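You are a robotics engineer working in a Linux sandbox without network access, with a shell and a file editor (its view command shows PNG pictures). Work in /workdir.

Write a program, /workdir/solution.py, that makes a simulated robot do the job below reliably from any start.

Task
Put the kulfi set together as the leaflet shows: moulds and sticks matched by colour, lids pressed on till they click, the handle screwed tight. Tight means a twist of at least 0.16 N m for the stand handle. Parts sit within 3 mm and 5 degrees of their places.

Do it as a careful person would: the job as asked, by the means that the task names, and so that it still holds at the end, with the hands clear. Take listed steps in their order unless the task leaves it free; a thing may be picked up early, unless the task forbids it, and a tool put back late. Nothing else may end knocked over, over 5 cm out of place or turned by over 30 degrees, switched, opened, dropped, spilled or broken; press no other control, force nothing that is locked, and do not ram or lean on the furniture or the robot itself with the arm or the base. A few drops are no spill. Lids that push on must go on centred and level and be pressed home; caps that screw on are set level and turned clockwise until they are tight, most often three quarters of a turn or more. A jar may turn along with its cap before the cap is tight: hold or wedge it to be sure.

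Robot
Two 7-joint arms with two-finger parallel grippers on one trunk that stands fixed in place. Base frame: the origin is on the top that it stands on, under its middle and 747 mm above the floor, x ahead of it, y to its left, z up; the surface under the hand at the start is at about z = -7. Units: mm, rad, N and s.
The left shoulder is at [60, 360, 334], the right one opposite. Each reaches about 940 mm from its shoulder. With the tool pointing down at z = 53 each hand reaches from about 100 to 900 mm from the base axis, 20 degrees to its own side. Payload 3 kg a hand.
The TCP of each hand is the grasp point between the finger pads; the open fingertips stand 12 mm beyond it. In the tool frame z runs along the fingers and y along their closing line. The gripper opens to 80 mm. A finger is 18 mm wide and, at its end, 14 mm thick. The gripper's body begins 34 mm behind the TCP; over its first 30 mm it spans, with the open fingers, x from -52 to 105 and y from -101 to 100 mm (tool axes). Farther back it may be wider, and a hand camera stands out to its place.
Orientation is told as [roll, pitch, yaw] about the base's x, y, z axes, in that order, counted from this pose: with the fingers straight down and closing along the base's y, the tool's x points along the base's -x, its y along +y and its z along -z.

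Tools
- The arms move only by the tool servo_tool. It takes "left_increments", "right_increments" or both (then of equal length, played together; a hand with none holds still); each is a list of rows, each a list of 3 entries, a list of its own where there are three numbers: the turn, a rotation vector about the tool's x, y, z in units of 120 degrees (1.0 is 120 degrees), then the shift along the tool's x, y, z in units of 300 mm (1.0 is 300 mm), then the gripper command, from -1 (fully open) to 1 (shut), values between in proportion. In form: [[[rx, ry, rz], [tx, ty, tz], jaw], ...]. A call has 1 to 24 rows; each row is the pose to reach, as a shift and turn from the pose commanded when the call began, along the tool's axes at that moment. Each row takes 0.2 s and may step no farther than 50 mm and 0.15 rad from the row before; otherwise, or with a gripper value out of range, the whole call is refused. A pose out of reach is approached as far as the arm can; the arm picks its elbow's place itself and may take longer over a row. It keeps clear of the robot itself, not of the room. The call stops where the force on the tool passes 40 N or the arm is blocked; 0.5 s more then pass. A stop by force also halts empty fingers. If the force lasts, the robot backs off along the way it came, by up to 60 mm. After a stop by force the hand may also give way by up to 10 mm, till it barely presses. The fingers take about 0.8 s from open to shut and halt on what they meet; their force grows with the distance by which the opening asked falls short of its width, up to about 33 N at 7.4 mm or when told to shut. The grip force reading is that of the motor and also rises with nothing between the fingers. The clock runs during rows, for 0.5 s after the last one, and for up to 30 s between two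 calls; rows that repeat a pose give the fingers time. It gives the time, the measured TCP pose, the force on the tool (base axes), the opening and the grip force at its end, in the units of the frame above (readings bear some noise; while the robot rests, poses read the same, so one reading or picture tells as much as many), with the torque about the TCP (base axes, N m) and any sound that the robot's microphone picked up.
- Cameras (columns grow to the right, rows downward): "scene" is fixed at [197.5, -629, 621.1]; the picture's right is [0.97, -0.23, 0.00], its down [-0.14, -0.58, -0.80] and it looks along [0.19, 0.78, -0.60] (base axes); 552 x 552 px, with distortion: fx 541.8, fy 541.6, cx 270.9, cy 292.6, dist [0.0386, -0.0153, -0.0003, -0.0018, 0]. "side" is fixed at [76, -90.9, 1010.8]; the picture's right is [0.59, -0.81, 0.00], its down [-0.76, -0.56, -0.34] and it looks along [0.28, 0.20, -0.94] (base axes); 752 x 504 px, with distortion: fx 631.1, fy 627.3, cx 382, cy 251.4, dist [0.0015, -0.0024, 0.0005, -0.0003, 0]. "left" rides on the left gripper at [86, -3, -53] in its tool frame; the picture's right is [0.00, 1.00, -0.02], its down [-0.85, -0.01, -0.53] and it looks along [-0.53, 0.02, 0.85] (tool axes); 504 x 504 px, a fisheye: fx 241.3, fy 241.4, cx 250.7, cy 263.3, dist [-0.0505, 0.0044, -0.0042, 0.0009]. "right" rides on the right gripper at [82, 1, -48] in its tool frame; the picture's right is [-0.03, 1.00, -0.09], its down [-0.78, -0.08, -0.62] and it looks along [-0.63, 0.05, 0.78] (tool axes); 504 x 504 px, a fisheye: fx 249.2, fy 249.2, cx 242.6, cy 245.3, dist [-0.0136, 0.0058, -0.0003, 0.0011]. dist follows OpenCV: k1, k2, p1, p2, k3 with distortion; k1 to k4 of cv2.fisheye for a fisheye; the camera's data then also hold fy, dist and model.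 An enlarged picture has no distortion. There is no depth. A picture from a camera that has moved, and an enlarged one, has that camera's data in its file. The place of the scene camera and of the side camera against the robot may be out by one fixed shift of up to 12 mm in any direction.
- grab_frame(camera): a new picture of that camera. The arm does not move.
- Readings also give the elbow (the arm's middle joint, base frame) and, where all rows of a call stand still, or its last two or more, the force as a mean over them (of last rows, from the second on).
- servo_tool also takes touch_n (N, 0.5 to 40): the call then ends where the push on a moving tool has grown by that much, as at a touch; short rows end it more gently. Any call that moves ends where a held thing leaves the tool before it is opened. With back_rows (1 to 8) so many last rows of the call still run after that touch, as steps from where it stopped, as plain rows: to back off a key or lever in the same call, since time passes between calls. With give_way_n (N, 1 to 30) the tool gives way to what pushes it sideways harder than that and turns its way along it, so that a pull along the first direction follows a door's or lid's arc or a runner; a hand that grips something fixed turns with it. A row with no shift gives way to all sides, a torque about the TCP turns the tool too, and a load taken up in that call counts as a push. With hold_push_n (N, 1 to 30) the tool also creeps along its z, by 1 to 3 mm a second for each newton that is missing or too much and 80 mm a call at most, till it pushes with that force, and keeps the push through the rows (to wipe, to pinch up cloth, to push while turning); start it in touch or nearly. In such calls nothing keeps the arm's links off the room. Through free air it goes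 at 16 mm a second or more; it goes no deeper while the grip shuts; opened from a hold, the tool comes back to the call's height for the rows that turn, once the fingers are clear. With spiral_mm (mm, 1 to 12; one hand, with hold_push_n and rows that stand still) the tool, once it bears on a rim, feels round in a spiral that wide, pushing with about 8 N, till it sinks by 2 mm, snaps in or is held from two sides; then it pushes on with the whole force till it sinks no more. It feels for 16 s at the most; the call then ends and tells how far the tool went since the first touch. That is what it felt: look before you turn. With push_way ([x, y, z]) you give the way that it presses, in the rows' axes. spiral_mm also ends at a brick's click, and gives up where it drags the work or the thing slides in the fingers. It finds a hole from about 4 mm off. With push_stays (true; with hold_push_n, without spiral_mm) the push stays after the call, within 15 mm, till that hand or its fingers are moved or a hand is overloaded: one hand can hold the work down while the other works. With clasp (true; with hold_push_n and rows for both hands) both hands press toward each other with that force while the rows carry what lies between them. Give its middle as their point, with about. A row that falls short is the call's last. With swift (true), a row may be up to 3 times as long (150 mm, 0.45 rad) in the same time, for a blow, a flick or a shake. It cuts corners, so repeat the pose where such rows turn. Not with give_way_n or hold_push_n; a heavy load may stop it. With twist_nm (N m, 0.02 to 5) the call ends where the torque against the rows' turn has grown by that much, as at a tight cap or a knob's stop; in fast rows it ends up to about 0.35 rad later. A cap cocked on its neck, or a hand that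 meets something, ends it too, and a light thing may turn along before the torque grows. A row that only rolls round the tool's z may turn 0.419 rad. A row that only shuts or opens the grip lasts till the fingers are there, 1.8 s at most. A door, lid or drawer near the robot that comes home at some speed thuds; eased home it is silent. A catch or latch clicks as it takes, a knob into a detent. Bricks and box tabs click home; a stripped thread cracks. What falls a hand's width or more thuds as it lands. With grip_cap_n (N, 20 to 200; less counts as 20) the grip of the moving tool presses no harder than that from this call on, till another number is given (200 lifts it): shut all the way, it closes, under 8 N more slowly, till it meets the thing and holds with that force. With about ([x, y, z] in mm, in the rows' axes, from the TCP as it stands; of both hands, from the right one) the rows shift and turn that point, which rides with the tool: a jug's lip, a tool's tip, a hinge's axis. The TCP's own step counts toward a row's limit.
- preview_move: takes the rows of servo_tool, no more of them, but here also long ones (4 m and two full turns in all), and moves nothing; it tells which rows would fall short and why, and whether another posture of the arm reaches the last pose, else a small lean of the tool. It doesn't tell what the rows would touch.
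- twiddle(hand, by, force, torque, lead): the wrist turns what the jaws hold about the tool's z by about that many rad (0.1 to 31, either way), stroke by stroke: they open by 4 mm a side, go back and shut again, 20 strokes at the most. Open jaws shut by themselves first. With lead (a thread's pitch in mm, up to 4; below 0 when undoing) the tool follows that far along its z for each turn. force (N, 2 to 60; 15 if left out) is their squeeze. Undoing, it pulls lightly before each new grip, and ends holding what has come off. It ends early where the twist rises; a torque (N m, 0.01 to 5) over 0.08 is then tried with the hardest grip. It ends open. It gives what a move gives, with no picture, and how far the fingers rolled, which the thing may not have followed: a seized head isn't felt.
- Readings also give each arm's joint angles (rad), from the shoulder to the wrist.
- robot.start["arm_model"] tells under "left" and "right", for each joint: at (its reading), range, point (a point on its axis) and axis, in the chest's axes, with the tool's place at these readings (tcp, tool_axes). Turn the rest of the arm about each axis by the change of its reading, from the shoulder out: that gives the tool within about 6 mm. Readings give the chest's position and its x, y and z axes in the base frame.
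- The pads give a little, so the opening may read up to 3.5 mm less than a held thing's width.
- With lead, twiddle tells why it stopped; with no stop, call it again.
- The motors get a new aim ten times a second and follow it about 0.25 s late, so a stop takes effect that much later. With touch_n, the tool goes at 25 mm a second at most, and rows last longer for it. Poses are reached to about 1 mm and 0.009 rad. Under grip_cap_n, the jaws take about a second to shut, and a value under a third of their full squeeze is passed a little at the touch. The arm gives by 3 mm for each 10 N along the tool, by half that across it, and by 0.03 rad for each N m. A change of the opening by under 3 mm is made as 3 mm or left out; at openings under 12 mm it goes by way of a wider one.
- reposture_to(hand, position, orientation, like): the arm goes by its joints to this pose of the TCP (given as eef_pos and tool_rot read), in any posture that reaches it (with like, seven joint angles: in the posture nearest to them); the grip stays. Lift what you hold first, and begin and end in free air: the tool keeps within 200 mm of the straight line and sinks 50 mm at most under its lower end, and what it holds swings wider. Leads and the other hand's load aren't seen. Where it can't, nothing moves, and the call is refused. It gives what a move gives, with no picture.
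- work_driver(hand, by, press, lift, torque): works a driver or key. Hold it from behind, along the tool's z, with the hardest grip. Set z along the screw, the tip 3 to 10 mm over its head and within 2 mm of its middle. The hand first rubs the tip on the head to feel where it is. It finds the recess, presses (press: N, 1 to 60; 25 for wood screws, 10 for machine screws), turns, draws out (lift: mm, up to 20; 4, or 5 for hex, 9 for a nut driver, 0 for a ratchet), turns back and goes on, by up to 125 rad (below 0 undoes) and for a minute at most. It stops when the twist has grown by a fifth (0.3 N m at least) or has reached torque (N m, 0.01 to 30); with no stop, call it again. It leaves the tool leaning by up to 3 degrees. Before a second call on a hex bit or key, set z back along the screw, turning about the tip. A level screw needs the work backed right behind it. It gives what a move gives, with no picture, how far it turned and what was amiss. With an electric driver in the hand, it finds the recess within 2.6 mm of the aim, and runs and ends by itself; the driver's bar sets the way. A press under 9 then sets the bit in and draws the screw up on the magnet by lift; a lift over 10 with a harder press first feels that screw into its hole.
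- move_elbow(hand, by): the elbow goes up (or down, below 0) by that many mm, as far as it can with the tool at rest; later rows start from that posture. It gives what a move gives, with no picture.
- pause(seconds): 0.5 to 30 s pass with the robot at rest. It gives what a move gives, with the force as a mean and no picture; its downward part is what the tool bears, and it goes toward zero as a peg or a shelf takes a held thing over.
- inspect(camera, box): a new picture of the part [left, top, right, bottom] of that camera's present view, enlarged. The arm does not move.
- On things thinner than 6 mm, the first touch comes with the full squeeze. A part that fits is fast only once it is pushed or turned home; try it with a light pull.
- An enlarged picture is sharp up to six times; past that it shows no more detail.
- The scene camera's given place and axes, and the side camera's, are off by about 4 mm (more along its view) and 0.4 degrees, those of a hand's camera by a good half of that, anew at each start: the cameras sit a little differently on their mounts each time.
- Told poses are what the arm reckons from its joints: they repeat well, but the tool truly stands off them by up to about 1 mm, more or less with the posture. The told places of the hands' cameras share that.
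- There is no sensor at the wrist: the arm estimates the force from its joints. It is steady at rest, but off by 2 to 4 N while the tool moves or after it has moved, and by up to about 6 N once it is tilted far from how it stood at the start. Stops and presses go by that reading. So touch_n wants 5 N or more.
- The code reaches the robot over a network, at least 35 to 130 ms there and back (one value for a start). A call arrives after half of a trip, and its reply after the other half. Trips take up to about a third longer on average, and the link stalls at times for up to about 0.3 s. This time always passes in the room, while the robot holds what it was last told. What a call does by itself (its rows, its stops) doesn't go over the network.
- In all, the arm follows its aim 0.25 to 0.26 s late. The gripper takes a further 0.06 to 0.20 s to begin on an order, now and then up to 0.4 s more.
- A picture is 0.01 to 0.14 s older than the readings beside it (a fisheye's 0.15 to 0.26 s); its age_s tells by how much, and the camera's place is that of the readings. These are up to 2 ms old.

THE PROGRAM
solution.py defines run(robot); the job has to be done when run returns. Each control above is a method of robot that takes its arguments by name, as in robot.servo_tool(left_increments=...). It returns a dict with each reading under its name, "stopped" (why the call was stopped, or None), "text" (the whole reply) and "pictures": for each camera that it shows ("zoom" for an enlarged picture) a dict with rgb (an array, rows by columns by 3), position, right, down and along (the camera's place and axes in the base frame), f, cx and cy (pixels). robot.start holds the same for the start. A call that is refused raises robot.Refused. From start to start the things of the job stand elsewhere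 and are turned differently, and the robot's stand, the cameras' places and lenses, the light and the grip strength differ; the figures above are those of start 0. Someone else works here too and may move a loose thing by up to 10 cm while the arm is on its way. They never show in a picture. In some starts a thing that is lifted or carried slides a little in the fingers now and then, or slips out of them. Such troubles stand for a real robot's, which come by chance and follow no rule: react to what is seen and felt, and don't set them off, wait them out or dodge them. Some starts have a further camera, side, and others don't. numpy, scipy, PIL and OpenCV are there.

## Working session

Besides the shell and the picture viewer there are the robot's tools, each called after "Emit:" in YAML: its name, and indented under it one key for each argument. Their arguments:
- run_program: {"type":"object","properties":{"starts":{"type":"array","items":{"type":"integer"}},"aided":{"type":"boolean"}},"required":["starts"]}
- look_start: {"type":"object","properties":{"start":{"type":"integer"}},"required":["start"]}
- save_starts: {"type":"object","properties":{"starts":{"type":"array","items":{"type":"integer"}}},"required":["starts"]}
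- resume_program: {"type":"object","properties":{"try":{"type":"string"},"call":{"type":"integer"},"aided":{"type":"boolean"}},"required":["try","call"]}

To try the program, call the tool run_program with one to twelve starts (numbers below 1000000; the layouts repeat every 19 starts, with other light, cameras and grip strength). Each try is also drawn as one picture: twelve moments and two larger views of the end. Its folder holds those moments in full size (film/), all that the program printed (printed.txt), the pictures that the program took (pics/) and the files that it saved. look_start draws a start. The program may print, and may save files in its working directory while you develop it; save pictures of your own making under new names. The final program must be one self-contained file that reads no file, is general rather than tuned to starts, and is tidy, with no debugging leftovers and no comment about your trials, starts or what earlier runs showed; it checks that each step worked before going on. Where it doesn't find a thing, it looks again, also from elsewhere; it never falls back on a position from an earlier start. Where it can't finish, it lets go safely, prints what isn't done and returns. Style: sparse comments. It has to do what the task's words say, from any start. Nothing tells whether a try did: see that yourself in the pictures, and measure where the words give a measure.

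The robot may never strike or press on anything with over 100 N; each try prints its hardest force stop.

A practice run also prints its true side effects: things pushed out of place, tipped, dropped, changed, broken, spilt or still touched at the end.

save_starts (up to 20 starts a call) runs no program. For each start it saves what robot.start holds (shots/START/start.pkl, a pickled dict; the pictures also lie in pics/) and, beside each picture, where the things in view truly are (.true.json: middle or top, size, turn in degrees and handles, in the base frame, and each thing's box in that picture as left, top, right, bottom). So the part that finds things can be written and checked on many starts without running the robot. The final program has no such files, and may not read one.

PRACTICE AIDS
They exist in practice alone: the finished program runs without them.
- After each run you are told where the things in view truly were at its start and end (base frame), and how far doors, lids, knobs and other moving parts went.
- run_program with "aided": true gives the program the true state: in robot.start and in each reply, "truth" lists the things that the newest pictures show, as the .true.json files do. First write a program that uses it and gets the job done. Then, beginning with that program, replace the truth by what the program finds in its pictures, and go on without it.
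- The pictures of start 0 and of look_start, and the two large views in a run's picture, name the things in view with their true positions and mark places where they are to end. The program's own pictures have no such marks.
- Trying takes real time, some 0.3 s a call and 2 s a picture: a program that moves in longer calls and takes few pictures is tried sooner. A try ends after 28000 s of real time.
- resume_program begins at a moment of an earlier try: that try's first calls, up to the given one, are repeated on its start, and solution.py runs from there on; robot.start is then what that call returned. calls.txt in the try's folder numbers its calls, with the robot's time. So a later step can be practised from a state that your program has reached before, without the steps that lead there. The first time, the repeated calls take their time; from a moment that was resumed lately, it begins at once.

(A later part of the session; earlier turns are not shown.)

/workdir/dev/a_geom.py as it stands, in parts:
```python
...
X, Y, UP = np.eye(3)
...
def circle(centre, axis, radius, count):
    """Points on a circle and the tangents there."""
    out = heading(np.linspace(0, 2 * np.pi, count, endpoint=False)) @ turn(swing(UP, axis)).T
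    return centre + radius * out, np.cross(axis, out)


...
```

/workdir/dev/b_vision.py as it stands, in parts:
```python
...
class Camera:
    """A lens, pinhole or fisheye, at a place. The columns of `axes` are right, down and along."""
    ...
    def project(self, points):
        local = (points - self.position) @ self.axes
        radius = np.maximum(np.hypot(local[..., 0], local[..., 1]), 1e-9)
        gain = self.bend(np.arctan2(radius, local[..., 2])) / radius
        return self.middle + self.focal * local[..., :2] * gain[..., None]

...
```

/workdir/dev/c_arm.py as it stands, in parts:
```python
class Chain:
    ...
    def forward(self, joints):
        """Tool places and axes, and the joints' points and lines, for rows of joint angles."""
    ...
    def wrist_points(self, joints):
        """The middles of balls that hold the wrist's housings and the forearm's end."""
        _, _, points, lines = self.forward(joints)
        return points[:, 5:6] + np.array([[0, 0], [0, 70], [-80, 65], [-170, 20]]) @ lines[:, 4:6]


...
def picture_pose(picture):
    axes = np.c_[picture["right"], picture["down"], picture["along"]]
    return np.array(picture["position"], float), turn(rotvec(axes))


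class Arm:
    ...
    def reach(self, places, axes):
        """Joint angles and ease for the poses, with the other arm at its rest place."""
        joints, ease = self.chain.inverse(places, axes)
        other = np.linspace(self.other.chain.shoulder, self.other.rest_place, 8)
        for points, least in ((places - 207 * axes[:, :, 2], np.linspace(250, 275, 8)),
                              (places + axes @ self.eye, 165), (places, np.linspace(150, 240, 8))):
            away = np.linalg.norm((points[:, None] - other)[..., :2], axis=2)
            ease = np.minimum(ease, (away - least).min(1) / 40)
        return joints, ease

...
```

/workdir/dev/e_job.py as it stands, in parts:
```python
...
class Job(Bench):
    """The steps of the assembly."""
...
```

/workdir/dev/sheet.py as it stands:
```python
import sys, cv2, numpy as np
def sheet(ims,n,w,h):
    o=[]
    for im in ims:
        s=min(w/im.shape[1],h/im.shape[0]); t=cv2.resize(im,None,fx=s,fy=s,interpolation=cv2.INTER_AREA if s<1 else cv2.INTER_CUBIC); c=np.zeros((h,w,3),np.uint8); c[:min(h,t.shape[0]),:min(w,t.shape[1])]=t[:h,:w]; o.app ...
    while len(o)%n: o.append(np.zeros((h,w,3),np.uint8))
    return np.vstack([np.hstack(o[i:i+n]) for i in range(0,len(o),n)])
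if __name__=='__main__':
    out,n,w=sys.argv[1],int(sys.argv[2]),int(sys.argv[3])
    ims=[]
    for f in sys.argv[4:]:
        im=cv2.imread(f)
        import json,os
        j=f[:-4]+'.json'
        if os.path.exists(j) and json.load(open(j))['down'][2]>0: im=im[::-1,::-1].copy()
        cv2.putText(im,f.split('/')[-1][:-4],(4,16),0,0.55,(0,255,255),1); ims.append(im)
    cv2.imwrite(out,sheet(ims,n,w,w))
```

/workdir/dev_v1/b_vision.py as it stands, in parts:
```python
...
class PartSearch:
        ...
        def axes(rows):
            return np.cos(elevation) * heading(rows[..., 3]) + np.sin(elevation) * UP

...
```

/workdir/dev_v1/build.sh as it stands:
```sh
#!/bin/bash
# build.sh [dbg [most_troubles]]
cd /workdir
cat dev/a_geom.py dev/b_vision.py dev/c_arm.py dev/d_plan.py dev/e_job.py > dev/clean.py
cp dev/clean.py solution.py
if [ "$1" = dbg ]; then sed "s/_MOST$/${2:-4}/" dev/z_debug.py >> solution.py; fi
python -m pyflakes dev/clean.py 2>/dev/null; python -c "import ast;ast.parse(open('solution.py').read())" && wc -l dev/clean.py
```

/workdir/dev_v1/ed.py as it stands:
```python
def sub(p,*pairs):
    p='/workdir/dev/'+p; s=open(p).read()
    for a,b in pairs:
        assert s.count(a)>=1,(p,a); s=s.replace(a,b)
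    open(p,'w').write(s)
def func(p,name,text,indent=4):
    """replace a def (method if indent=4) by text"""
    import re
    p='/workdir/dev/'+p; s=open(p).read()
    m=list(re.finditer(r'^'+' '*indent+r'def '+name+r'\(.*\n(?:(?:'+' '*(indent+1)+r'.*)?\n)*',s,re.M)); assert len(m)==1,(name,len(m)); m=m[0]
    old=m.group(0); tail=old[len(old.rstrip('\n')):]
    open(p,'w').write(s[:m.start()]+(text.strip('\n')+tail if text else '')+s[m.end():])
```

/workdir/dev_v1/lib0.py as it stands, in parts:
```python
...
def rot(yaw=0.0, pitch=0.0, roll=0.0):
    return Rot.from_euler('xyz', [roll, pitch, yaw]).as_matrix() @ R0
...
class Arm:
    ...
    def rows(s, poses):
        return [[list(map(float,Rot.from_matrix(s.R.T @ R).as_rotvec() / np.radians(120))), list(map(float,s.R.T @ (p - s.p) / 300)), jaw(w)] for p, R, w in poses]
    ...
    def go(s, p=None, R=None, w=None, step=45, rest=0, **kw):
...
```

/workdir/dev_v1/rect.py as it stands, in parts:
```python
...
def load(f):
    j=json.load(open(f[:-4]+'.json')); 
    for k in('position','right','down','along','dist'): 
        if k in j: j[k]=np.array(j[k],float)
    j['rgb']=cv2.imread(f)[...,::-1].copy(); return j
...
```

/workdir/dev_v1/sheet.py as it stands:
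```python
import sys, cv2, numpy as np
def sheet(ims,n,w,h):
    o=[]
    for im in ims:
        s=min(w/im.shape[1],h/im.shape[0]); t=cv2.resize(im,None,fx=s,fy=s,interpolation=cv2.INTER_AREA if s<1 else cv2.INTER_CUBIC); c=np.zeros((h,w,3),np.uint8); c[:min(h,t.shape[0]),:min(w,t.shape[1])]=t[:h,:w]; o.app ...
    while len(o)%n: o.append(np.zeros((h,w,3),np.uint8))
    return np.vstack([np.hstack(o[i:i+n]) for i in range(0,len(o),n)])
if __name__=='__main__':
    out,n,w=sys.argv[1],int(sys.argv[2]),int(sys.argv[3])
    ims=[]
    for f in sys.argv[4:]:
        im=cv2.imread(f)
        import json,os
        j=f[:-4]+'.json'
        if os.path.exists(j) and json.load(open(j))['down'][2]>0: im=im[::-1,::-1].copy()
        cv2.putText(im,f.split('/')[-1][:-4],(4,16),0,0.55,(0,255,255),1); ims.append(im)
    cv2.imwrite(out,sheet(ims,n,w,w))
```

```bash
cd /workdir && python - <<'E'
import pickle,numpy as np
np.set_printoptions(suppress=True,precision=2,linewidth=200)
for s in (0,12):
    st=pickle.load(open(f'shots/{s}/start.pkl','rb'))
    for side in ('left','right'):
        m=st['arm_model'][side]; print(s,side,np.array(m['at']),st[side+'_joint angles'],m['tcp']); print(np.c_[m['point'],m['axis'],m['range']])
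E
grep -h "!!" runs/01[23]*/log.txt | grep -v "snap\|twiddle" | cut -c1-330 | head -20; cat dev/lib0.py | head -60
```

```text
0 left [ 0.22  0.24  0.06  1.94 -0.02  0.96  0.29] [0.22, 0.244, 0.061, 1.937, -0.017, 0.96, 0.29] [643.2, 193.6, -72.9]
[[ 60.   360.     0.     0.     0.    -1.    -2.86   2.86]
 [ 60.   360.     0.     0.22   0.98   0.    -1.73   1.73]
 [134.8  343.3  306.6   -0.24   0.05  -0.97  -2.86   2.86]
 [211.6  320.9  286.6    0.28   0.96  -0.01   0.1    3.04]
 [558.8  218.8  134.1   -0.79   0.23   0.57  -2.86   2.86]
 [558.8  218.8  134.1    0.29   0.96   0.    -0.58   3.12]
 [643.2  193.6   27.1   -0.     0.     1.    -3.65   2.08]]
0 right [ 0.1  -0.21  0.08  2.42  0.02  0.93  0.17] [0.101, -0.206, 0.084, 2.421, 0.021, 0.927, 0.169] [512.8, -274.2, -45.5]
[[  60.   -360.      0.      0.      0.      1.     -2.86    2.86]
 [  60.   -360.      0.     -0.1     0.99    0.     -1.73    1.73]
 [  -4.3  -366.5   309.4    -0.2    -0.02    0.98   -2.86    2.86]
 [  75.   -351.5   326.2    -0.18    0.98   -0.02    0.1     3.04]
 [ 426.1  -289.1   161.5     0.79    0.14   -0.6    -2.86    2.86]
 [ 426.1  -289.1   161.5    -0.17    0.99   -0.     -0.58    3.12]
 [ 512.8  -274.1    54.5    -0.     -0.     -1.     -3.65    2.08]]
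12 left [-0.38 -0.52 -0.    2.58  0.    1.08 -0.38] [-0.384, -0.522, 0.0, 2.583, 0.0, 1.08, -0.386] [411.8, 502.4, 0.1]
[[ 60.   360.     0.     0.     0.    -1.    -2.86   2.86]
 [ 60.   360.     0.    -0.38   0.93   0.    -1.73   1.73]
 [-86.1  300.9  273.9    0.46   0.19  -0.87  -2.86   2.86]
 [-19.8  327.7  315.1   -0.38   0.93  -0.     0.1    3.04]
 [330.2  469.4  207.2   -0.82  -0.33   0.47  -2.86   2.86]
 [330.2  469.4  207.2   -0.38   0.93  -0.    -0.58   3.12]
 [411.8  502.4  100.1    0.     0.     1.    -3.65   2.08]]
12 right [ 0.66  0.38  0.07  1.68 -0.03  1.08  0.74] [0.658, 0.379, 0.072, 1.679, -0.03, 1.084, 0.742] [555.3, 75.6, -50.6]
[[  60.   -360.      0.      0.      0.      1.     -2.86    2.86]
 [  60.   -360.      0.     -0.61    0.79    0.     -1.73    1.73]
 [ 152.6  -288.3   293.6     0.29    0.23    0.93   -2.86    2.86]
 [ 209.4  -236.8   263.1    -0.66    0.75    0.03    0.1     3.04]
 [ 490.2    16.2   156.3     0.65    0.6    -0.47   -2.86    2.86]
 [ 490.2    16.2   156.3    -0.67    0.74   -0.     -0.58    3.12]
 [ 555.2    75.5    49.4     0.      0.     -1.     -3.65    2.08]]
[380 660s]   !! servo_tool stopped in row 1 (right hand): the arm was blocked (forearm on something outside); the commanded pose is now the measured one []
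[89 124s]   !! move_elbow None ['right hand out of reach, approached as far as the arm can: row 1', [-0.452, -0.169, -0.187, 2.346, -0.037, 0.958, -0.616], [0.707, 0.457, 0.522, 2.007, -0.539, 0.749, 1.583], [444.4, 647.9, 300.6], [290.4, 205.0, 156.4]]
[320 572s]   !! servo_tool None ["left hand out of reach, approached as far as the arm can: row 3 (row 3: the arm would meet the robot's body; short by 14.0 mm and 0.0 rad)", [-0.843, -1.122, 1.119, 3.033, 1.436, 1.433, -2.276], [-0.101, -0.169, 0.162, 2.347, 0.026, 0.96, 0.045], [330.9, 277.6, 179.0], [538.2, -329.9, 300.4]]
[325 576s]   !! move_elbow None ['left hand out of reach, approached as far as the arm can: row 1', [-0.838, -1.122, 1.122, 3.032, 1.44, 1.431, -2.271], [-0.101, -0.169, 0.162, 2.347, 0.026, 0.96, 0.047], [331.1, 276.4, 179.0], [538.2, -329.9, 300.4]]
[332 588s]   !! move_elbow None ['left hand out of reach, approached as far as the arm can: row 1', [-0.407, -0.419, 0.552, 2.571, 0.25, 1.3, -0.042], [-0.101, -0.169, 0.162, 2.347, 0.026, 0.962, 0.047], [389.1, 295.0, 268.2], [538.2, -329.9, 300.3]]
[465 791s]   !! move_elbow None ['left hand out of reach, approached as far as the arm can: row 1', [-1.332, -0.442, 2.581, 2.452, 0.663, 0.379, -0.511], [-0.065, -0.162, 0.122, 2.342, 0.031, 0.96, 0.037], [252.9, -65.3, 51.2], [539.7, -330.1, 299.6]]
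[473 805s]   !! move_elbow None ['left hand out of reach, approached as far as the arm can: row 1', [-2.386, 0.407, 2.566, 2.585, -0.138, 1.257, 0.325], [-0.065, -0.162, 0.122, 2.342, 0.031, 0.96, 0.037], [389.2, 294.8, 259.7], [539.7, -330.3, 299.5]]
[506 854s]   !! move_elbow None ['left hand out of reach, approached as far as the arm can: row 1', [-2.665, 0.328, 2.101, 2.332, -0.335, 1.005, -0.36], [-0.038, -0.166, 0.098, 2.346, 0.021, 0.956, 0.044], [453.2, 635.8, 299.5], [539.7, -330.4, 300.1]]
[545 917s]   !! move_elbow None ['left hand out of reach, approached as far as the arm can: row 1', [-2.023, 0.257, 2.318, 2.852, -0.375, 0.531, 0.384], [-0.038, -0.166, 0.098, 2.346, 0.021, 0.956, 0.044], [384.3, 228.9, 144.0], [539.6, -330.5, 300.0]]
[653 1082s]   !! move_elbow None ['left hand out of reach, approached as far as the arm can: row 1', [-2.641, 0.337, 2.079, 2.327, -0.347, 1.014, -0.347], [0.023, -0.164, 0.038, 2.344, 0.005, 0.962, 0.058], [454.0, 635.4, 300.3], [538.7, -330.4, 300.0]]
[666 1101s]   !! move_elbow None ['left hand out of reach, approached as far as the arm can: row 1', [-2.611, 0.44, 2.421, 2.566, -0.33, 1.297, 0.058], [0.023, -0.164, 0.038, 2.344, 0.005, 0.962, 0.058], [389.3, 445.2, 260.0], [538.7, -330.2, 300.0]]
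[252 473s]   !! servo_tool None ['left hand out of reach, approached as far as the arm can: row 21 (row 21: the arm would meet the other arm; short by 18.0 mm and 0.035 rad)', [0.562, 0.569, 0.461, 1.662, -0.204, 1.204, 0.208], [0.225, -0.168, -0.159, 2.346, -0.033, 0.96, 0.087], [420.5, -154.6, 191.7], [538.9, -329.9, 300.3]]
[366 610s]   !! servo_tool None ['right hand out of reach, approached as far as the arm can: row 13 (row 13: the arm would meet the other arm; short by 9.0 mm and 0.0 rad)', [0.024, -0.162, 0.037, 2.342, 0.01, 0.963, 0.051], [0.572, 0.59, 0.454, 1.532, 0.113, 1.58, 0.641], [539.1, 329.6, 300.0], [356.4, 147.6, 235.7]]
[367 611s]   !! servo_tool None ['right hand out of reach, approached as far as the arm can: row 1 (row 1: the arm would meet the other arm; short by 12.0 mm and 0.0 rad)', [0.024, -0.162, 0.037, 2.342, 0.01, 0.963, 0.051], [0.572, 0.588, 0.456, 1.532, 0.113, 1.581, 0.641], [539.1, 329.5, 300.0], [356.4, 147.2, 236.5]]
[368 612s]   !! servo_tool None ['right hand out of reach, approached as far as the arm can: row 1 (row 1: the arm would meet the other arm; short by 12.0 mm and 0.0 rad)', [0.024, -0.162, 0.037, 2.342, 0.01, 0.963, 0.051], [0.572, 0.588, 0.456, 1.532, 0.113, 1.581, 0.641], [539.1, 329.5, 300.0], [356.4, 147.2, 236.4]]
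[369 612s]   !! servo_tool None ['right hand out of reach, approached as far as the arm can: row 1 (row 1: the arm would meet the other arm; short by 12.0 mm and 0.0 rad)', [0.024, -0.162, 0.037, 2.342, 0.01, 0.963, 0.051], [0.572, 0.588, 0.456, 1.532, 0.113, 1.581, 0.641], [539.1, 329.5, 300.0], [356.4, 147.2, 236.4]]
[370 613s]   !! servo_tool None ['right hand out of reach, approached as far as the arm can: row 1 (row 1: the arm would meet the other arm; short by 8.0 mm and 0.0 rad)', [0.024, -0.162, 0.037, 2.342, 0.01, 0.963, 0.051], [0.572, 0.588, 0.456, 1.532, 0.113, 1.581, 0.641], [539.1, 329.5, 300.0], [356.4, 147.2, 236.4]]
[342 564s]   !! servo_tool stopped in row 7 (left hand): the held thing left the tool; the commanded pose is now the measured one ['heard: thud']
[692 1055s]   !! servo_tool None ['left hand out of reach, approached as far as the arm can: row 15 (row 15: the arm would meet the other arm; short by 24.0 mm and 0.017 rad)', [0.585, 0.368, 0.389, 1.707, -0.173, 1.096, 0.681], [0.12, -0.164, -0.056, 2.344, -0.012, 0.96, 0.073], [454.8, -158.3, 291.3], [539.5, -330.1, 300.1]]
import numpy as np, cv2, pickle, time
from scipy.spatial.transform import Rotation as Rot
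R0 = np.diag([-1.0, 1.0, -1.0])
def rot(yaw=0.0, pitch=0.0, roll=0.0):
    return Rot.from_euler('xyz', [roll, pitch, yaw]).as_matrix() @ R0
def jaw(w): return float(np.clip(1 - w / 40.0, -1, 1))
class Arm:
    def __init__(s, robot, side):
        s.robot, s.side = robot, side
        s.take(robot.start); s.p, s.R = s.mp.copy(), s.mR.copy()
        s.w = 80.0 if robot.start[side+'_gripper_force'] < 5 and s.width>78 else (0.0 if robot.start[side+'_gripper_force'] > 10 else s.width)
    def take(s, r):
        s.r = r
        s.mp = np.array(r[s.side + '_eef_pos'], float)
        s.mR = Rot.from_euler('xyz', r[s.side + '_tool_rot']).as_matrix() @ R0
        s.F = np.array(r[s.side + '_contact_force'], float)
        s.width = r[s.side + '_width']
    def rows(s, poses):
        return [[list(map(float,Rot.from_matrix(s.R.T @ R).as_rotvec() / np.radians(120))), list(map(float,s.R.T @ (p - s.p) / 300)), jaw(w)] for p, R, w in poses]
    def send(s, poses, **kw):
        r = s.robot.servo_tool(**{s.side + '_increments': s.rows(poses)}, **kw)
        s.take(r); s.p, s.R, s.w = poses[-1]
        if r['stopped'] or 'hold_push_n' in kw or 'give_way_n' in kw:
            s.p, s.R = s.mp.copy(), s.mR.copy()
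        return r
    def go(s, p=None, R=None, w=None, step=45, rest=0, **kw):
        p = s.p if p is None else np.array(p, float); R = s.R if R is None else R; w = s.w if w is None else w
        rv = Rot.from_matrix(s.R.T @ R).as_rotvec()
        n = max(1, int(np.ceil(max(np.linalg.norm(p - s.p) / step, np.linalg.norm(rv) / 0.14))))
        poses = [(s.p + (p - s.p) * k / n, s.R @ Rot.from_rotvec(rv * k / n).as_matrix(), w) for k in range(1, n + 1)]
        poses += [poses[-1]] * rest
        for i in range(0, len(poses), 14 if np.linalg.norm(rv)>1.9 else 24):
            r = s.send(poses[i:i + (14 if np.linalg.norm(rv)>1.9 else 24)], **kw)
            if r['stopped']: break
        return r
def short(r, side):
    keep=[l for l in r['text'].split('\n') if not any(k in l for k in ('chest','elbow','joint angles','joints allow','moment','tool_rot', ('right_' if side=='left' else 'left_')))]
    return ' | '.join(keep).replace(side+'_','').replace('; the commanded pose now lies on the row\'s line, as far along as the tool got','')
def project(pic, P):
    d = np.asarray(P, float) - pic['position']
    x, y, z = d @ pic['right'], d @ pic['down'], d @ pic['along']
    r = np.hypot(x, y); th = np.arctan2(r, z); k = pic['dist']
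    td = th * (1 + k[0]*th**2 + k[1]*th**4 + k[2]*th**6 + k[3]*th**8)
    return np.array([pic['cx'] + pic['f']*td*x/r, pic['cy'] + pic['fy']*td*y/r])
def zoom(robot, side, pic, P, rad):
    u, v = project(pic, P); half = max(30,pic['f']*rad/np.linalg.norm(np.array(P)-pic['position']))
    r = robot.inspect(camera=side, box=[int(max(0,u-half)), int(max(0,v-half)), int(u+half), int(v+half)])
    return r['pictures']['zoom']
def grab(robot, side):
    robot.pause(seconds=0.6)
    return robot.grab_frame(camera=side)['pictures'][side]
```

```bash
cd /workdir && cp solution.py /tmp/sol_keep.py && python - <<'E'
import json,glob,numpy as np
for s in range(19):
    T={}
    for f in glob.glob(f'shots/{s}/pics/*.true.json'):
        d=json.load(open(f)); d=d if isinstance(d,list) else d.get('things',d)
        for t in d: T[(t['name'],round(t['centre'][0]),round(t['centre'][1]))]=t
    def near(k): 
        v=[min(np.hypot(x-60,y-360),np.hypot(x-60,y+360)) for (n,x,y) in T if n.endswith(k)]; return int(min(v)) if v else None
    print(s,[(x,y) for (n,x,y) in T if n.endswith('stand')],{k:near(k) for k in ('stand','handle','mould','lid','stick')})
E
cat dev/lib0.py > solution.py; cat >> solution.py <<'E'
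import re
def run(robot):
    L,R=Arm(robot,'left'),Arm(robot,'right')
    L.go([560,400,300],rot(0)); L.go([448,643,300],rot(0))
    out=[]
    for yaw in (-45,0,45,90,135,180):
        R.go([420,-50,300],rot(np.radians(yaw)))
        for z in (85,250):
            for tx,ty in ((60,360),(250,500),(448,643)):
                a=np.array([420,-50,z]); b=np.array([tx,ty,z]); u=(a-b)/np.linalg.norm(a-b)
                ds=np.arange(340,110,-10)
                r=robot.preview_move(right_increments=R.rows([(a,R.R,80)]+[(b+u*d,R.R,80) for d in ds]))
                m=re.search(r'row (\d+)',r['text'])
                out.append(r['text'])
                print(yaw,z,(tx,ty),ds[int(m.group(1))-2] if m else None,r['text'][m.start():][:75] if m else '')
    open('prev.txt','w').write('\n=====\n'.join(out))
E
```

```text
0 [(300, 173)] {'stand': 304, 'handle': 406, 'mould': 215, 'lid': 383, 'stick': 410}
1 [(282, 199)] {'stand': 274, 'handle': 411, 'mould': 216, 'lid': 410, 'stick': 433}
2 [(389, 212)] {'stand': 360, 'handle': 432, 'mould': 256, 'lid': 378, 'stick': 417}
3 [(322, 139)] {'stand': 342, 'handle': 417, 'mould': 230, 'lid': 379, 'stick': 404}
4 [(344, 177)] {'stand': 337, 'handle': 407, 'mould': 236, 'lid': 402, 'stick': 424}
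5 [(344, 122)] {'stand': 370, 'handle': 334, 'mould': 179, 'lid': 359, 'stick': 390}
6 [(358, -22)] {'stand': 450, 'handle': 395, 'mould': 200, 'lid': 189, 'stick': 402}
7 [(386, 187)] {'stand': 369, 'handle': 401, 'mould': 233, 'lid': 404, 'stick': 413}
8 [(338, 164)] {'stand': 340, 'handle': 396, 'mould': 204, 'lid': 379, 'stick': 421}
9 [(363, 182)] {'stand': 351, 'handle': 413, 'mould': 225, 'lid': 375, 'stick': 417}
10 [(319, 206)] {'stand': 301, 'handle': 368, 'mould': 171, 'lid': 400, 'stick': 443}
11 [(353, 92)] {'stand': 397, 'handle': 401, 'mould': 167, 'lid': 321, 'stick': 371}
12 [(386, 130)] {'stand': 398, 'handle': 412, 'mould': 262, 'lid': 354, 'stick': 455}
13 [(313, 197)] {'stand': 300, 'handle': 366, 'mould': 156, 'lid': 393, 'stick': 449}
14 [(305, 163)] {'stand': 314, 'handle': 395, 'mould': 207, 'lid': 380, 'stick': 447}
15 [(353, 187)] {'stand': 340, 'handle': 387, 'mould': 197, 'lid': 401, 'stick': 478}
16 [(349, 120)] {'stand': 375, 'handle': 389, 'mould': 242, 'lid': 326, 'stick': 440}
17 [(304, -117)] {'stand': 344, 'handle': 367, 'mould': 203, 'lid': 253, 'stick': 410}
18 [(340, 130)] {'stand': 362, 'handle': 408, 'mould': 210, 'lid': 358, 'stick': 439}
```

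Emit:
run_program:
  starts: [0]
  aided: true

```text
start 0: the program ran to its end; ended at 17 s after 44 calls; force stops 0; side effects: none; picture: runs/014_start0/film.png
truly, at the start (base frame, mm): kulfi stand middle [300.0, 173.0, 35.0], turned -106.0 degrees; yellow kulfi mould middle [272.0, 309.0, 38.0], turned -29.0 degrees; yellow kulfi stick middle [455.0, -49.0, 53.0], turned -94.0 degrees; green kulfi mould middle [385.0, 516.0, 38.0], turned 75.0 degrees; green kulfi stick middle [451.0, -135.0, 53.0], turned -94.0 degrees; pink kulfi mould middle [252.0, 530.0, 38.0], turned -145.0 degrees; pink kulfi stick middle [459.0, -8.0, 53.0], turned -94.0 degrees; yellow kulfi mould middle [263.0, 432.0, 38.0], turned -12.0 degrees; yellow kulfi stick middle [448.0, -175.0, 53.0], turned -94.0 degrees; green kulfi mould middle [361.0, 348.0, 38.0], turned -81.0 degrees; green kulfi stick middle [445.0, -219.0, 53.0], turned -94.0 degrees; pink kulfi mould middle [412.0, 418.0, 38.0], turned 82.0 degrees; pink kulfi stick middle [454.0, -91.0, 53.0], turned -94.0 degrees; stand handle middle [465.0, 389.0, 43.0], turned 29.0 degrees; mould lid middle [347.0, -88.0, 5.0], turned -54.0 degrees; mould lid middle [260.0, -33.0, 5.0], turned -8.0 degrees
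truly, at the end (base frame, mm): kulfi stand middle [300.0, 173.0, 35.0], turned -106.0 degrees; yellow kulfi mould middle [272.0, 309.0, 38.0], turned -29.0 degrees; yellow kulfi stick middle [455.0, -49.0, 53.0], turned -94.0 degrees; green kulfi mould middle [385.0, 516.0, 38.0], turned 75.0 degrees; green kulfi stick middle [451.0, -135.0, 53.0], turned -94.0 degrees; pink kulfi mould middle [252.0, 530.0, 38.0], turned -145.0 degrees; pink kulfi stick middle [459.0, -8.0, 53.0], turned -94.0 degrees; yellow kulfi mould middle [263.0, 432.0, 38.0], turned -12.0 degrees; yellow kulfi stick middle [448.0, -175.0, 53.0], turned -94.0 degrees; green kulfi mould middle [361.0, 348.0, 38.0], turned -81.0 degrees; green kulfi stick middle [445.0, -219.0, 53.0], turned -94.0 degrees; pink kulfi mould middle [412.0, 418.0, 38.0], turned 82.0 degrees; pink kulfi stick middle [454.0, -91.0, 53.0], turned -94.0 degrees; stand handle middle [465.0, 389.0, 43.0], turned 29.0 degrees; mould lid middle [347.0, -88.0, 5.0], turned -54.0 degrees; mould lid middle [260.0, -33.0, 5.0], turned -8.0 degrees
45 85 (448, 643) 280 row 8, 9, 10, 11, 12, 13, 14, 15, 16, 17, 18, 19, 20, 21, 22, 23, 24 (row 8
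-45 250 (60, 360) 230 row 13, 14, 15, 16, 17, 18, 19, 20, 21, 22, 23, 24 (row 13: the arm would m
-45 250 (250, 500) None 
-45 250 (448, 643) 290 row 7, 8, 9, 10, 11, 12, 13, 14, 15, 16, 17, 18, 19, 20, 21, 22, 23, 24 (ro
0 85 (60, 360) 170 row 19, 20, 21, 22, 23, 24 (row 19: the arm would meet the other arm; short
0 85 (250, 500) None 
0 85 (448, 643) 280 row 8, 9, 10, 11, 12, 13, 14, 15, 16, 17, 18, 19, 20, 21, 22, 23, 24 (row 8
0 250 (60, 360) 200 row 16, 17, 18, 19, 20, 21, 22, 23, 24 (row 16: the arm would meet the othe
0 250 (250, 500) None 
0 250 (448, 643) 290 row 7, 8, 9, 10, 11, 12, 13, 14, 15, 16, 17, 18, 19, 20, 21, 22, 23, 24 (ro
45 85 (60, 360) 200 row 16, 17, 18, 19, 20, 21, 22, 23, 24 (row 16: the arm would meet the robo
45 85 (250, 500) None 
45 85 (448, 643) 280 row 8, 9, 10, 11, 12, 13, 14, 15, 16, 17, 18, 19, 20, 21, 22, 23, 24 (row 8
45 250 (60, 360) 230 row 13, 14, 15, 16, 17, 18, 19, 20, 21, 22, 23, 24 (row 13: the arm would m
45 250 (250, 500) None 
45 250 (448, 643) 290 row 7, 8, 9, 10, 11, 12, 13, 14, 15, 16, 17, 18, 19, 20, 21, 22, 23, 24 (ro
90 85 (60, 360) 160 row 20, 21, 22, 23, 24 (row 20: the arm would meet the other arm; short by 
90 85 (250, 500) None 
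90 85 (448, 643) 280 row 8, 9, 10, 11, 12, 13, 14, 15, 16, 17, 18, 19, 20, 21, 22, 23, 24 (row 8
90 250 (60, 360) 200 row 16, 17, 18, 19, 20, 21, 22, 23, 24 (row 16: the arm would meet the othe
90 250 (250, 500) None 
90 250 (448, 643) 290 row 7, 8, 9, 10, 11, 12, 13, 14, 15, 16, 17, 18, 19, 20, 21, 22, 23, 24 (ro
135 85 (60, 360) 160 row 20, 21, 22, 23, 24 (row 20: the arm would meet the other arm; short by 
135 85 (250, 500) None 
135 85 (448, 643) 280 row 8, 9, 10, 11, 12, 13, 14, 15, 16, 17, 18, 19, 20, 21, 22, 23, 24 (row 8
135 250 (60, 360) 180 row 18, 19, 20, 21, 22, 23, 24 (row 18: the arm would meet the other arm; s
135 250 (250, 500) None 
135 250 (448, 643) 290 row 7, 8, 9, 10, 11, 12, 13, 14, 15, 16, 17, 18, 19, 20, 21, 22, 23, 24 (ro
180 85 (60, 360) 170 row 19, 20, 21, 22, 23, 24 (row 19: the arm would meet the other arm; short
180 85 (250, 500) None 
180 85 (448, 643) 280 row 8, 9, 10, 11, 12, 13, 14, 15, 16, 17, 18, 19, 20, 21, 22, 23, 24 (row 8
180 250 (60, 360) 180 row 18, 19, 20, 21, 22, 23, 24 (row 18: the arm would meet the other arm; s
180 250 (250, 500) None 
180 250 (448, 643) 290 row 7, 8, 9, 10, 11, 12, 13, 14, 15, 16, 17, 18, 19, 20, 21, 22, 23, 24 (ro
```

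```bash
cd /workdir && cp /tmp/sol_keep.py solution.py; ls runs/014_start0/film | head -30; python dev/sheet.py my/a.png 3 600 shots/{0,3,6,12,16,17}/pics/*scene.png
```

```text
00_0s.png
01_0s.png
02_6s.png
03_6s.png
04_6s.png
05_6s.png
06_13s.png
07_13s.png
08_13s.png
09_13s.png
10_17s.png
11_17s.png
```

View /workdir/runs/014_start0/film.png

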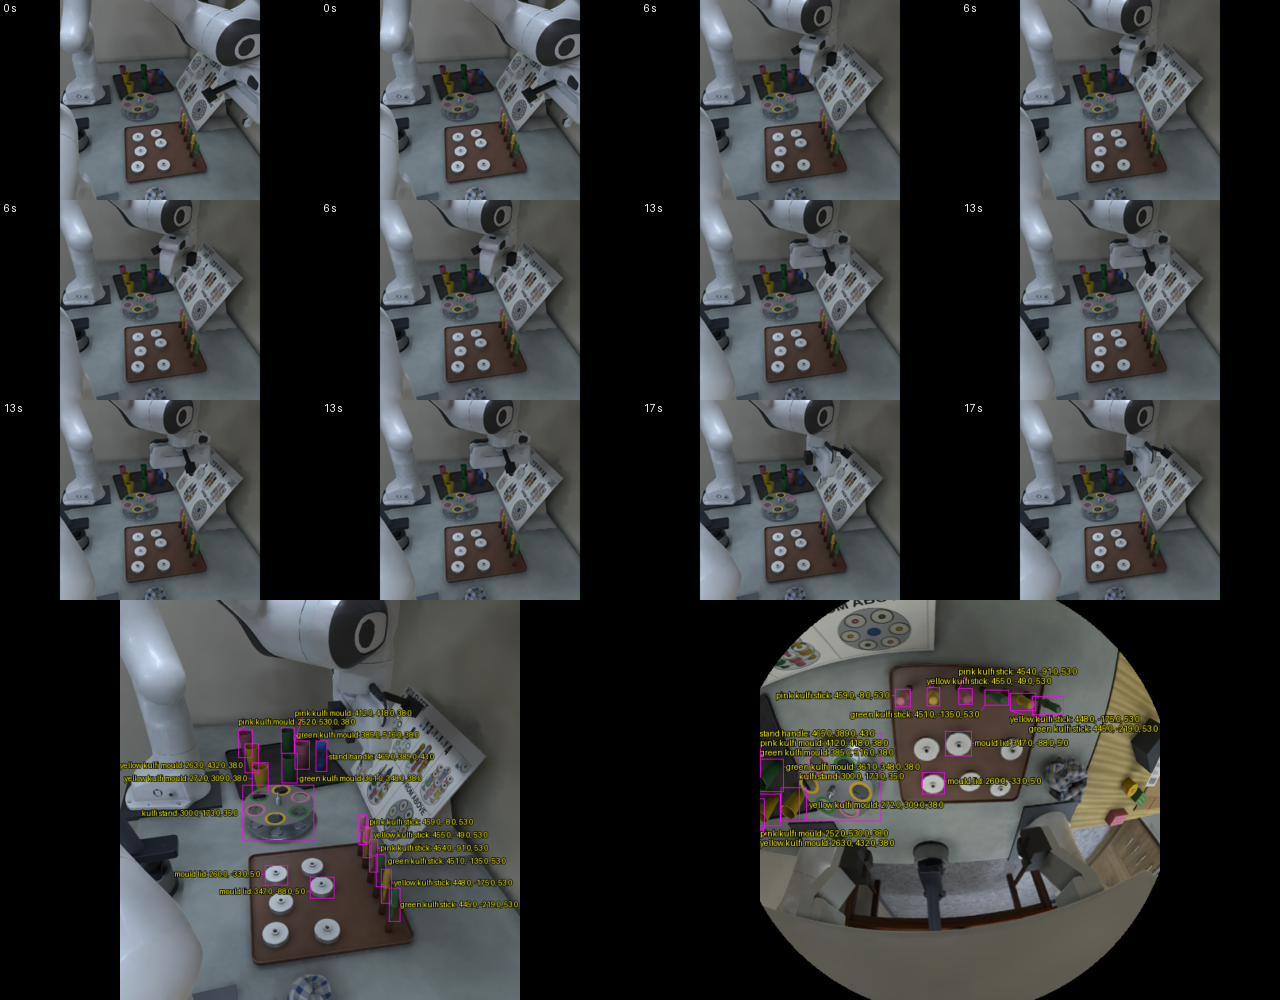

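```bash
cd /workdir && cat > /tmp/w.py <<'E'
import sys; sys.path.insert(0,'dev')
from rec import *
import types
ims=[]
for s in (0,2,3,6,12,16,17,13,5,8,9):
    st=pickle.load(open(f'shots/{s}/start.pkl','rb')); J=Job(types.SimpleNamespace(start=st))
    for cam in ('side','scene','left','right'):
        if cam not in st['pictures']: continue
        pic=st['pictures'][cam]; C=Camera(pic,*picture_pose(pic)); im=pic['rgb'][...,::-1].copy(); n=0
        for a in J.arms:
            if a.side==cam: continue
            _,_,P,L=a.chain.forward(a.joints[None]); P=P[0]; L=L[0]
            f=L[4]*np.sign(L[4]@(P[4]-P[3]))
            for k,(u,v) in enumerate([[0,0],[0,70],[-80,65],[-170,20]]):
                p=P[5]+u*f+v*L[5]; px=C.project(p); d=np.linalg.norm(p-C.position)
                if (px>40).all() and (px<C.size-40).all() and (p-C.position)@C.axes[:,2]>0:
                    n+=1+(a.side=='left'); cv2.circle(im,tuple(int(x) for x in px),int(C.focal[0]*55/d),[(0,0,255),(0,255,0),(255,0,0),(0,255,255)][k],1)
        if n>=5: cv2.putText(im,f'{s} {cam}',(5,30),0,1,(0,255,255),2); ims.append(im)
print(len(ims)); cv2.imwrite('my/a.png',sheet(ims[:6],3,520,440))
E
python /tmp/w.py
```

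```text
5
```

View /workdir/my/a.png

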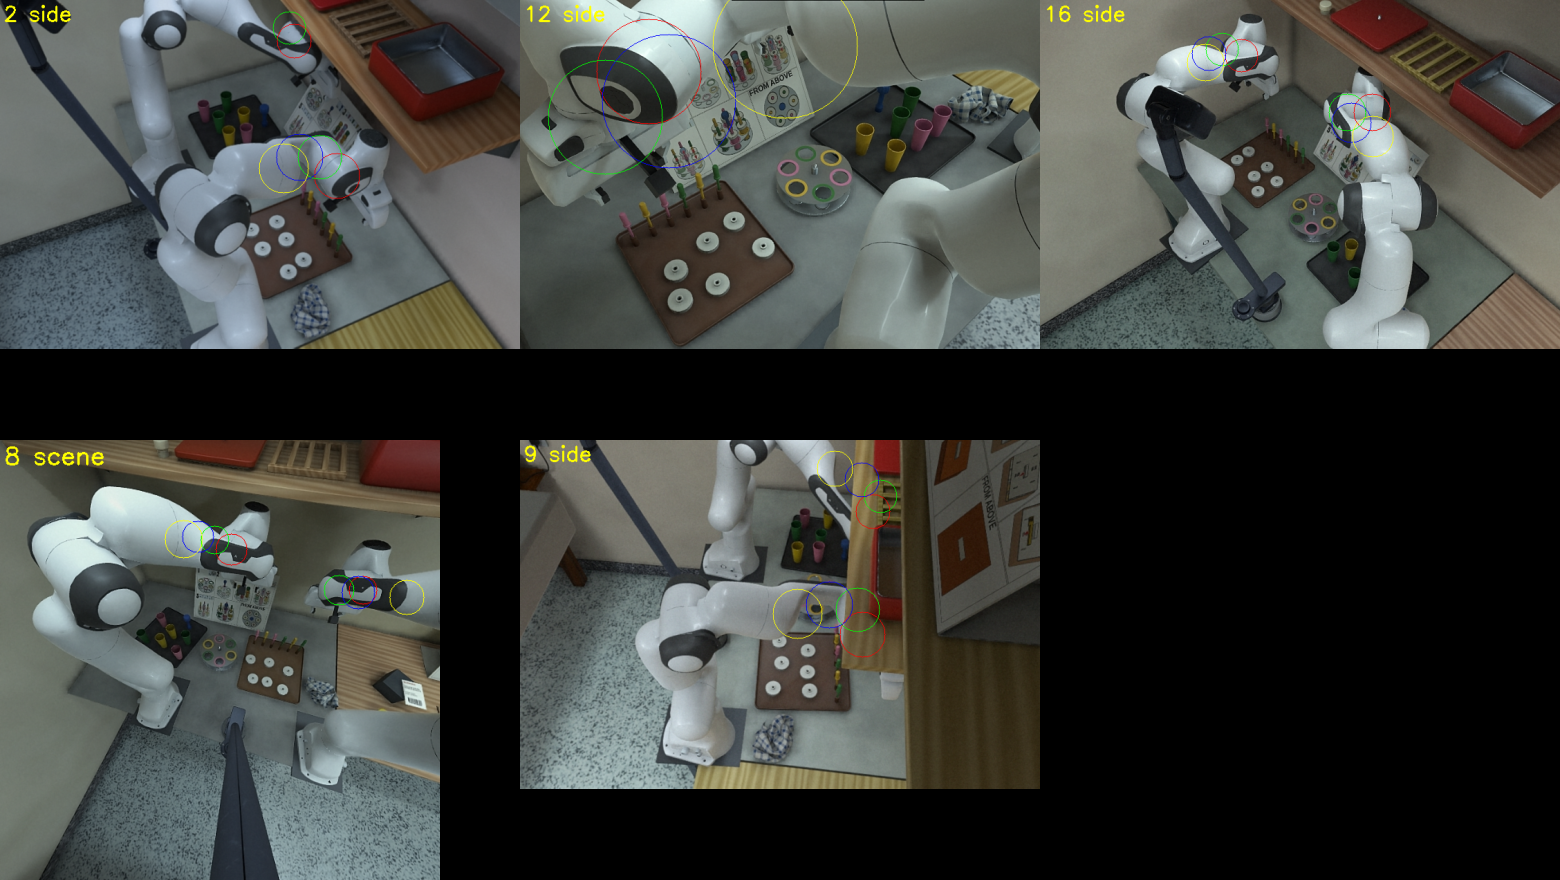

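```bash
cd /workdir && cat > /tmp/e.py <<'E'
import sys; sys.path.insert(0,'dev')
from ed import *
sub('c_arm.py',('''        return points[:, 5:6] + np.array([[0, 0], [0, 70], [-80, 65], [-170, 20]]) @ lines[:, 4:6]''',
'''        offsets = self.lines[0, 2] * np.array([[0, 0], [0, 70], [-80, 65], [-170, 20]])
        return points[:, 5:6] + offsets @ lines[:, 4:6]'''),
('''self.other.rest_place, 8)
        for points, least in ((places - 207 * axes[:, :, 2], np.linspace(250, 275, 8)),
                              (places + axes @ self.eye, 165), (places, np.linspace(150, 240, 8))):
            away = np.linalg.norm((points[:, None] - other)[..., :2], axis=2)
            ease = np.minimum(ease, (away - least).min(1) / 40)''','''self.other.rest_place, 3)
        for point, least in ((-207 * UP, [190, 190, 275]), (self.eye, [155, 120, 165]),
                             (100 * Y - 80 * UP, [140, 110, 160]), (-100 * Y - 80 * UP, [140, 110, 160])):
            away = np.linalg.norm(((places + axes @ point)[:, None] - other)[..., :2], axis=2)
            ease = np.minimum(ease, (away - least).min(1) / 30)'''))
E
python /tmp/e.py; dev/build.sh dbg 6; export OMP_NUM_THREADS=1; (python dev/t8.py runs/012_start{0,2,5} > /tmp/a.txt & python dev/t8.py runs/012_start{10,12,17} >/tmp/b.txt; wait; cat /tmp/a.txt /tmp/b.txt)
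```

```text
1563 dev/clean.py
runs/012_start0 [300. 173.  -7.] 19 0 7.0s
    h:l0(4.1)>[402. 261.] h:r0(0.1)>None m:l12(0.9)>5 m:r-12(1.1)>4 m:l12(1.1)>0 m:r-12(1.5)>2 m:l36(3.8)>1 m:l36(3.8)>3 l:r0(0.5)>0 l:l0(0.5)>5 l:r0(0.7)>2 l:l0(0.8)>4 l:r0(1.3)>1 l:r0(2.6)>3 s:r0(1.2)>5 s:r0(1.3)>0 s:r0(1.4)>1 s:r0(0.5)>3 s:r0(1.5)>2 s:l0(0.6)>4 23.7s
runs/012_start2 [390. 212.  -1.] 19 0 1.8s
    h:l0(0.0)>None m:l0(0.4)>4 m:l12(0.5)>0 m:l12(1.4)>3 m:l0(2.5)>5 m:r24(2.7)>1 m:l36(3.8)>2 l:l0(0.0)>4 l:l0(0.1)>5 l:r0(0.5)>1 l:r0(0.5)>3 l:l0(0.6)>0 l:l12(5.3)>[238. 106.] l:r0(0.5)>2 s:l0(0.0)>4 s:l0(0.1)>5 s:l0(0.1)>0 s:l0(0.2)>3 s:r0(0.3)>1 s:r0(0.5)>2 25.6s
runs/012_start5 [344. 122.  -0.] 19 0 5.8s
    h:l0(0.3)>None m:l24(0.9)>4 m:l24(0.9)>5 m:r-12(1.5)>3 m:l36(2.2)>1 m:l24(5.6)>2 m:l36(6.9)>0 l:l0(0.4)>4 l:r0(0.4)>0 l:r0(0.5)>5 l:l0(0.7)>3 l:r0(1.4)>1 l:l0(3.1)>2 s:r0(0.5)>1 s:r0(0.1)>5 s:r0(0.6)>0 s:l0(0.5)>4 s:l0(0.5)>3 s:r0(0.2)>2 28.1s
runs/012_start10 [319. 205.  -5.] 19 0 6.9s
    h:l0(4.2)>[468. 173.] h:r0(0.1)>None m:l12(0.6)>5 m:l12(0.7)>0 m:l36(1.3)>3 m:l24(3.4)>1 m:l48(4.2)>4 m:l24(9.0)>[468. 127.] m:r0(2.9)>2 l:r0(0.4)>0 l:r0(0.5)>1 l:l0(0.5)>5 l:r0(0.5)>2 l:l0(0.8)>4 l:r0(1.4)>3 s:r0(1.0)>1 s:r0(0.1)>2 s:l24(1.0)>5 s:r-12(1.0)>3 s:r0(1.2)>0 s:r0(0.5)>4 32.0s
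runs/012_start12 [387. 130.  -7.] 19 0 1.6s
    h:r0(0.0)>None m:l12(0.4)>4 m:r12(0.4)>1 m:r12(0.5)>5 m:r12(0.7)>3 m:r36(4.5)>0 m:r0(4.8)>2 l:l0(0.5)>4 l:l0(0.5)>5 l:l0(0.5)>0 l:l0(0.7)>3 l:l12(4.9)>[ 410. -116.] l:r0(0.4)>1 l:l12(5.3)>[ 410. -116.] l:r0(0.6)>2 s:l0(1.1)>0 s:l0(1.0)>4 s:l0(1.1)>5 s:l0(0.2)>3 s:l0(1.6)>1 s:l0(0.5)>2 30.6s
runs/012_start17 [ 304. -117.   -7.] 19 0 4.2s
    h:r0(0.1)>None m:r12(0.5)>5 m:r12(0.6)>2 m:r12(0.7)>0 m:l12(1.2)>4 m:r36(3.8)>3 m:r36(3.9)>1 l:r0(0.4)>1 l:l0(0.5)>4 l:r0(0.9)>0 l:l12(5.2)>[296. 111.] l:r0(0.5)>5 l:l24(5.4)>[294. 113.] l:r0(0.5)>2 l:l-12(11.4)>[300. 119.] l:l0(0.8)>3 s:l0(1.2)>4 s:l0(0.1)>0 s:l0(1.3)>5 s:l-12(1.4)>3 s:l-12(1.6)>2 s:l-12(0.9)>1 26.0s
```

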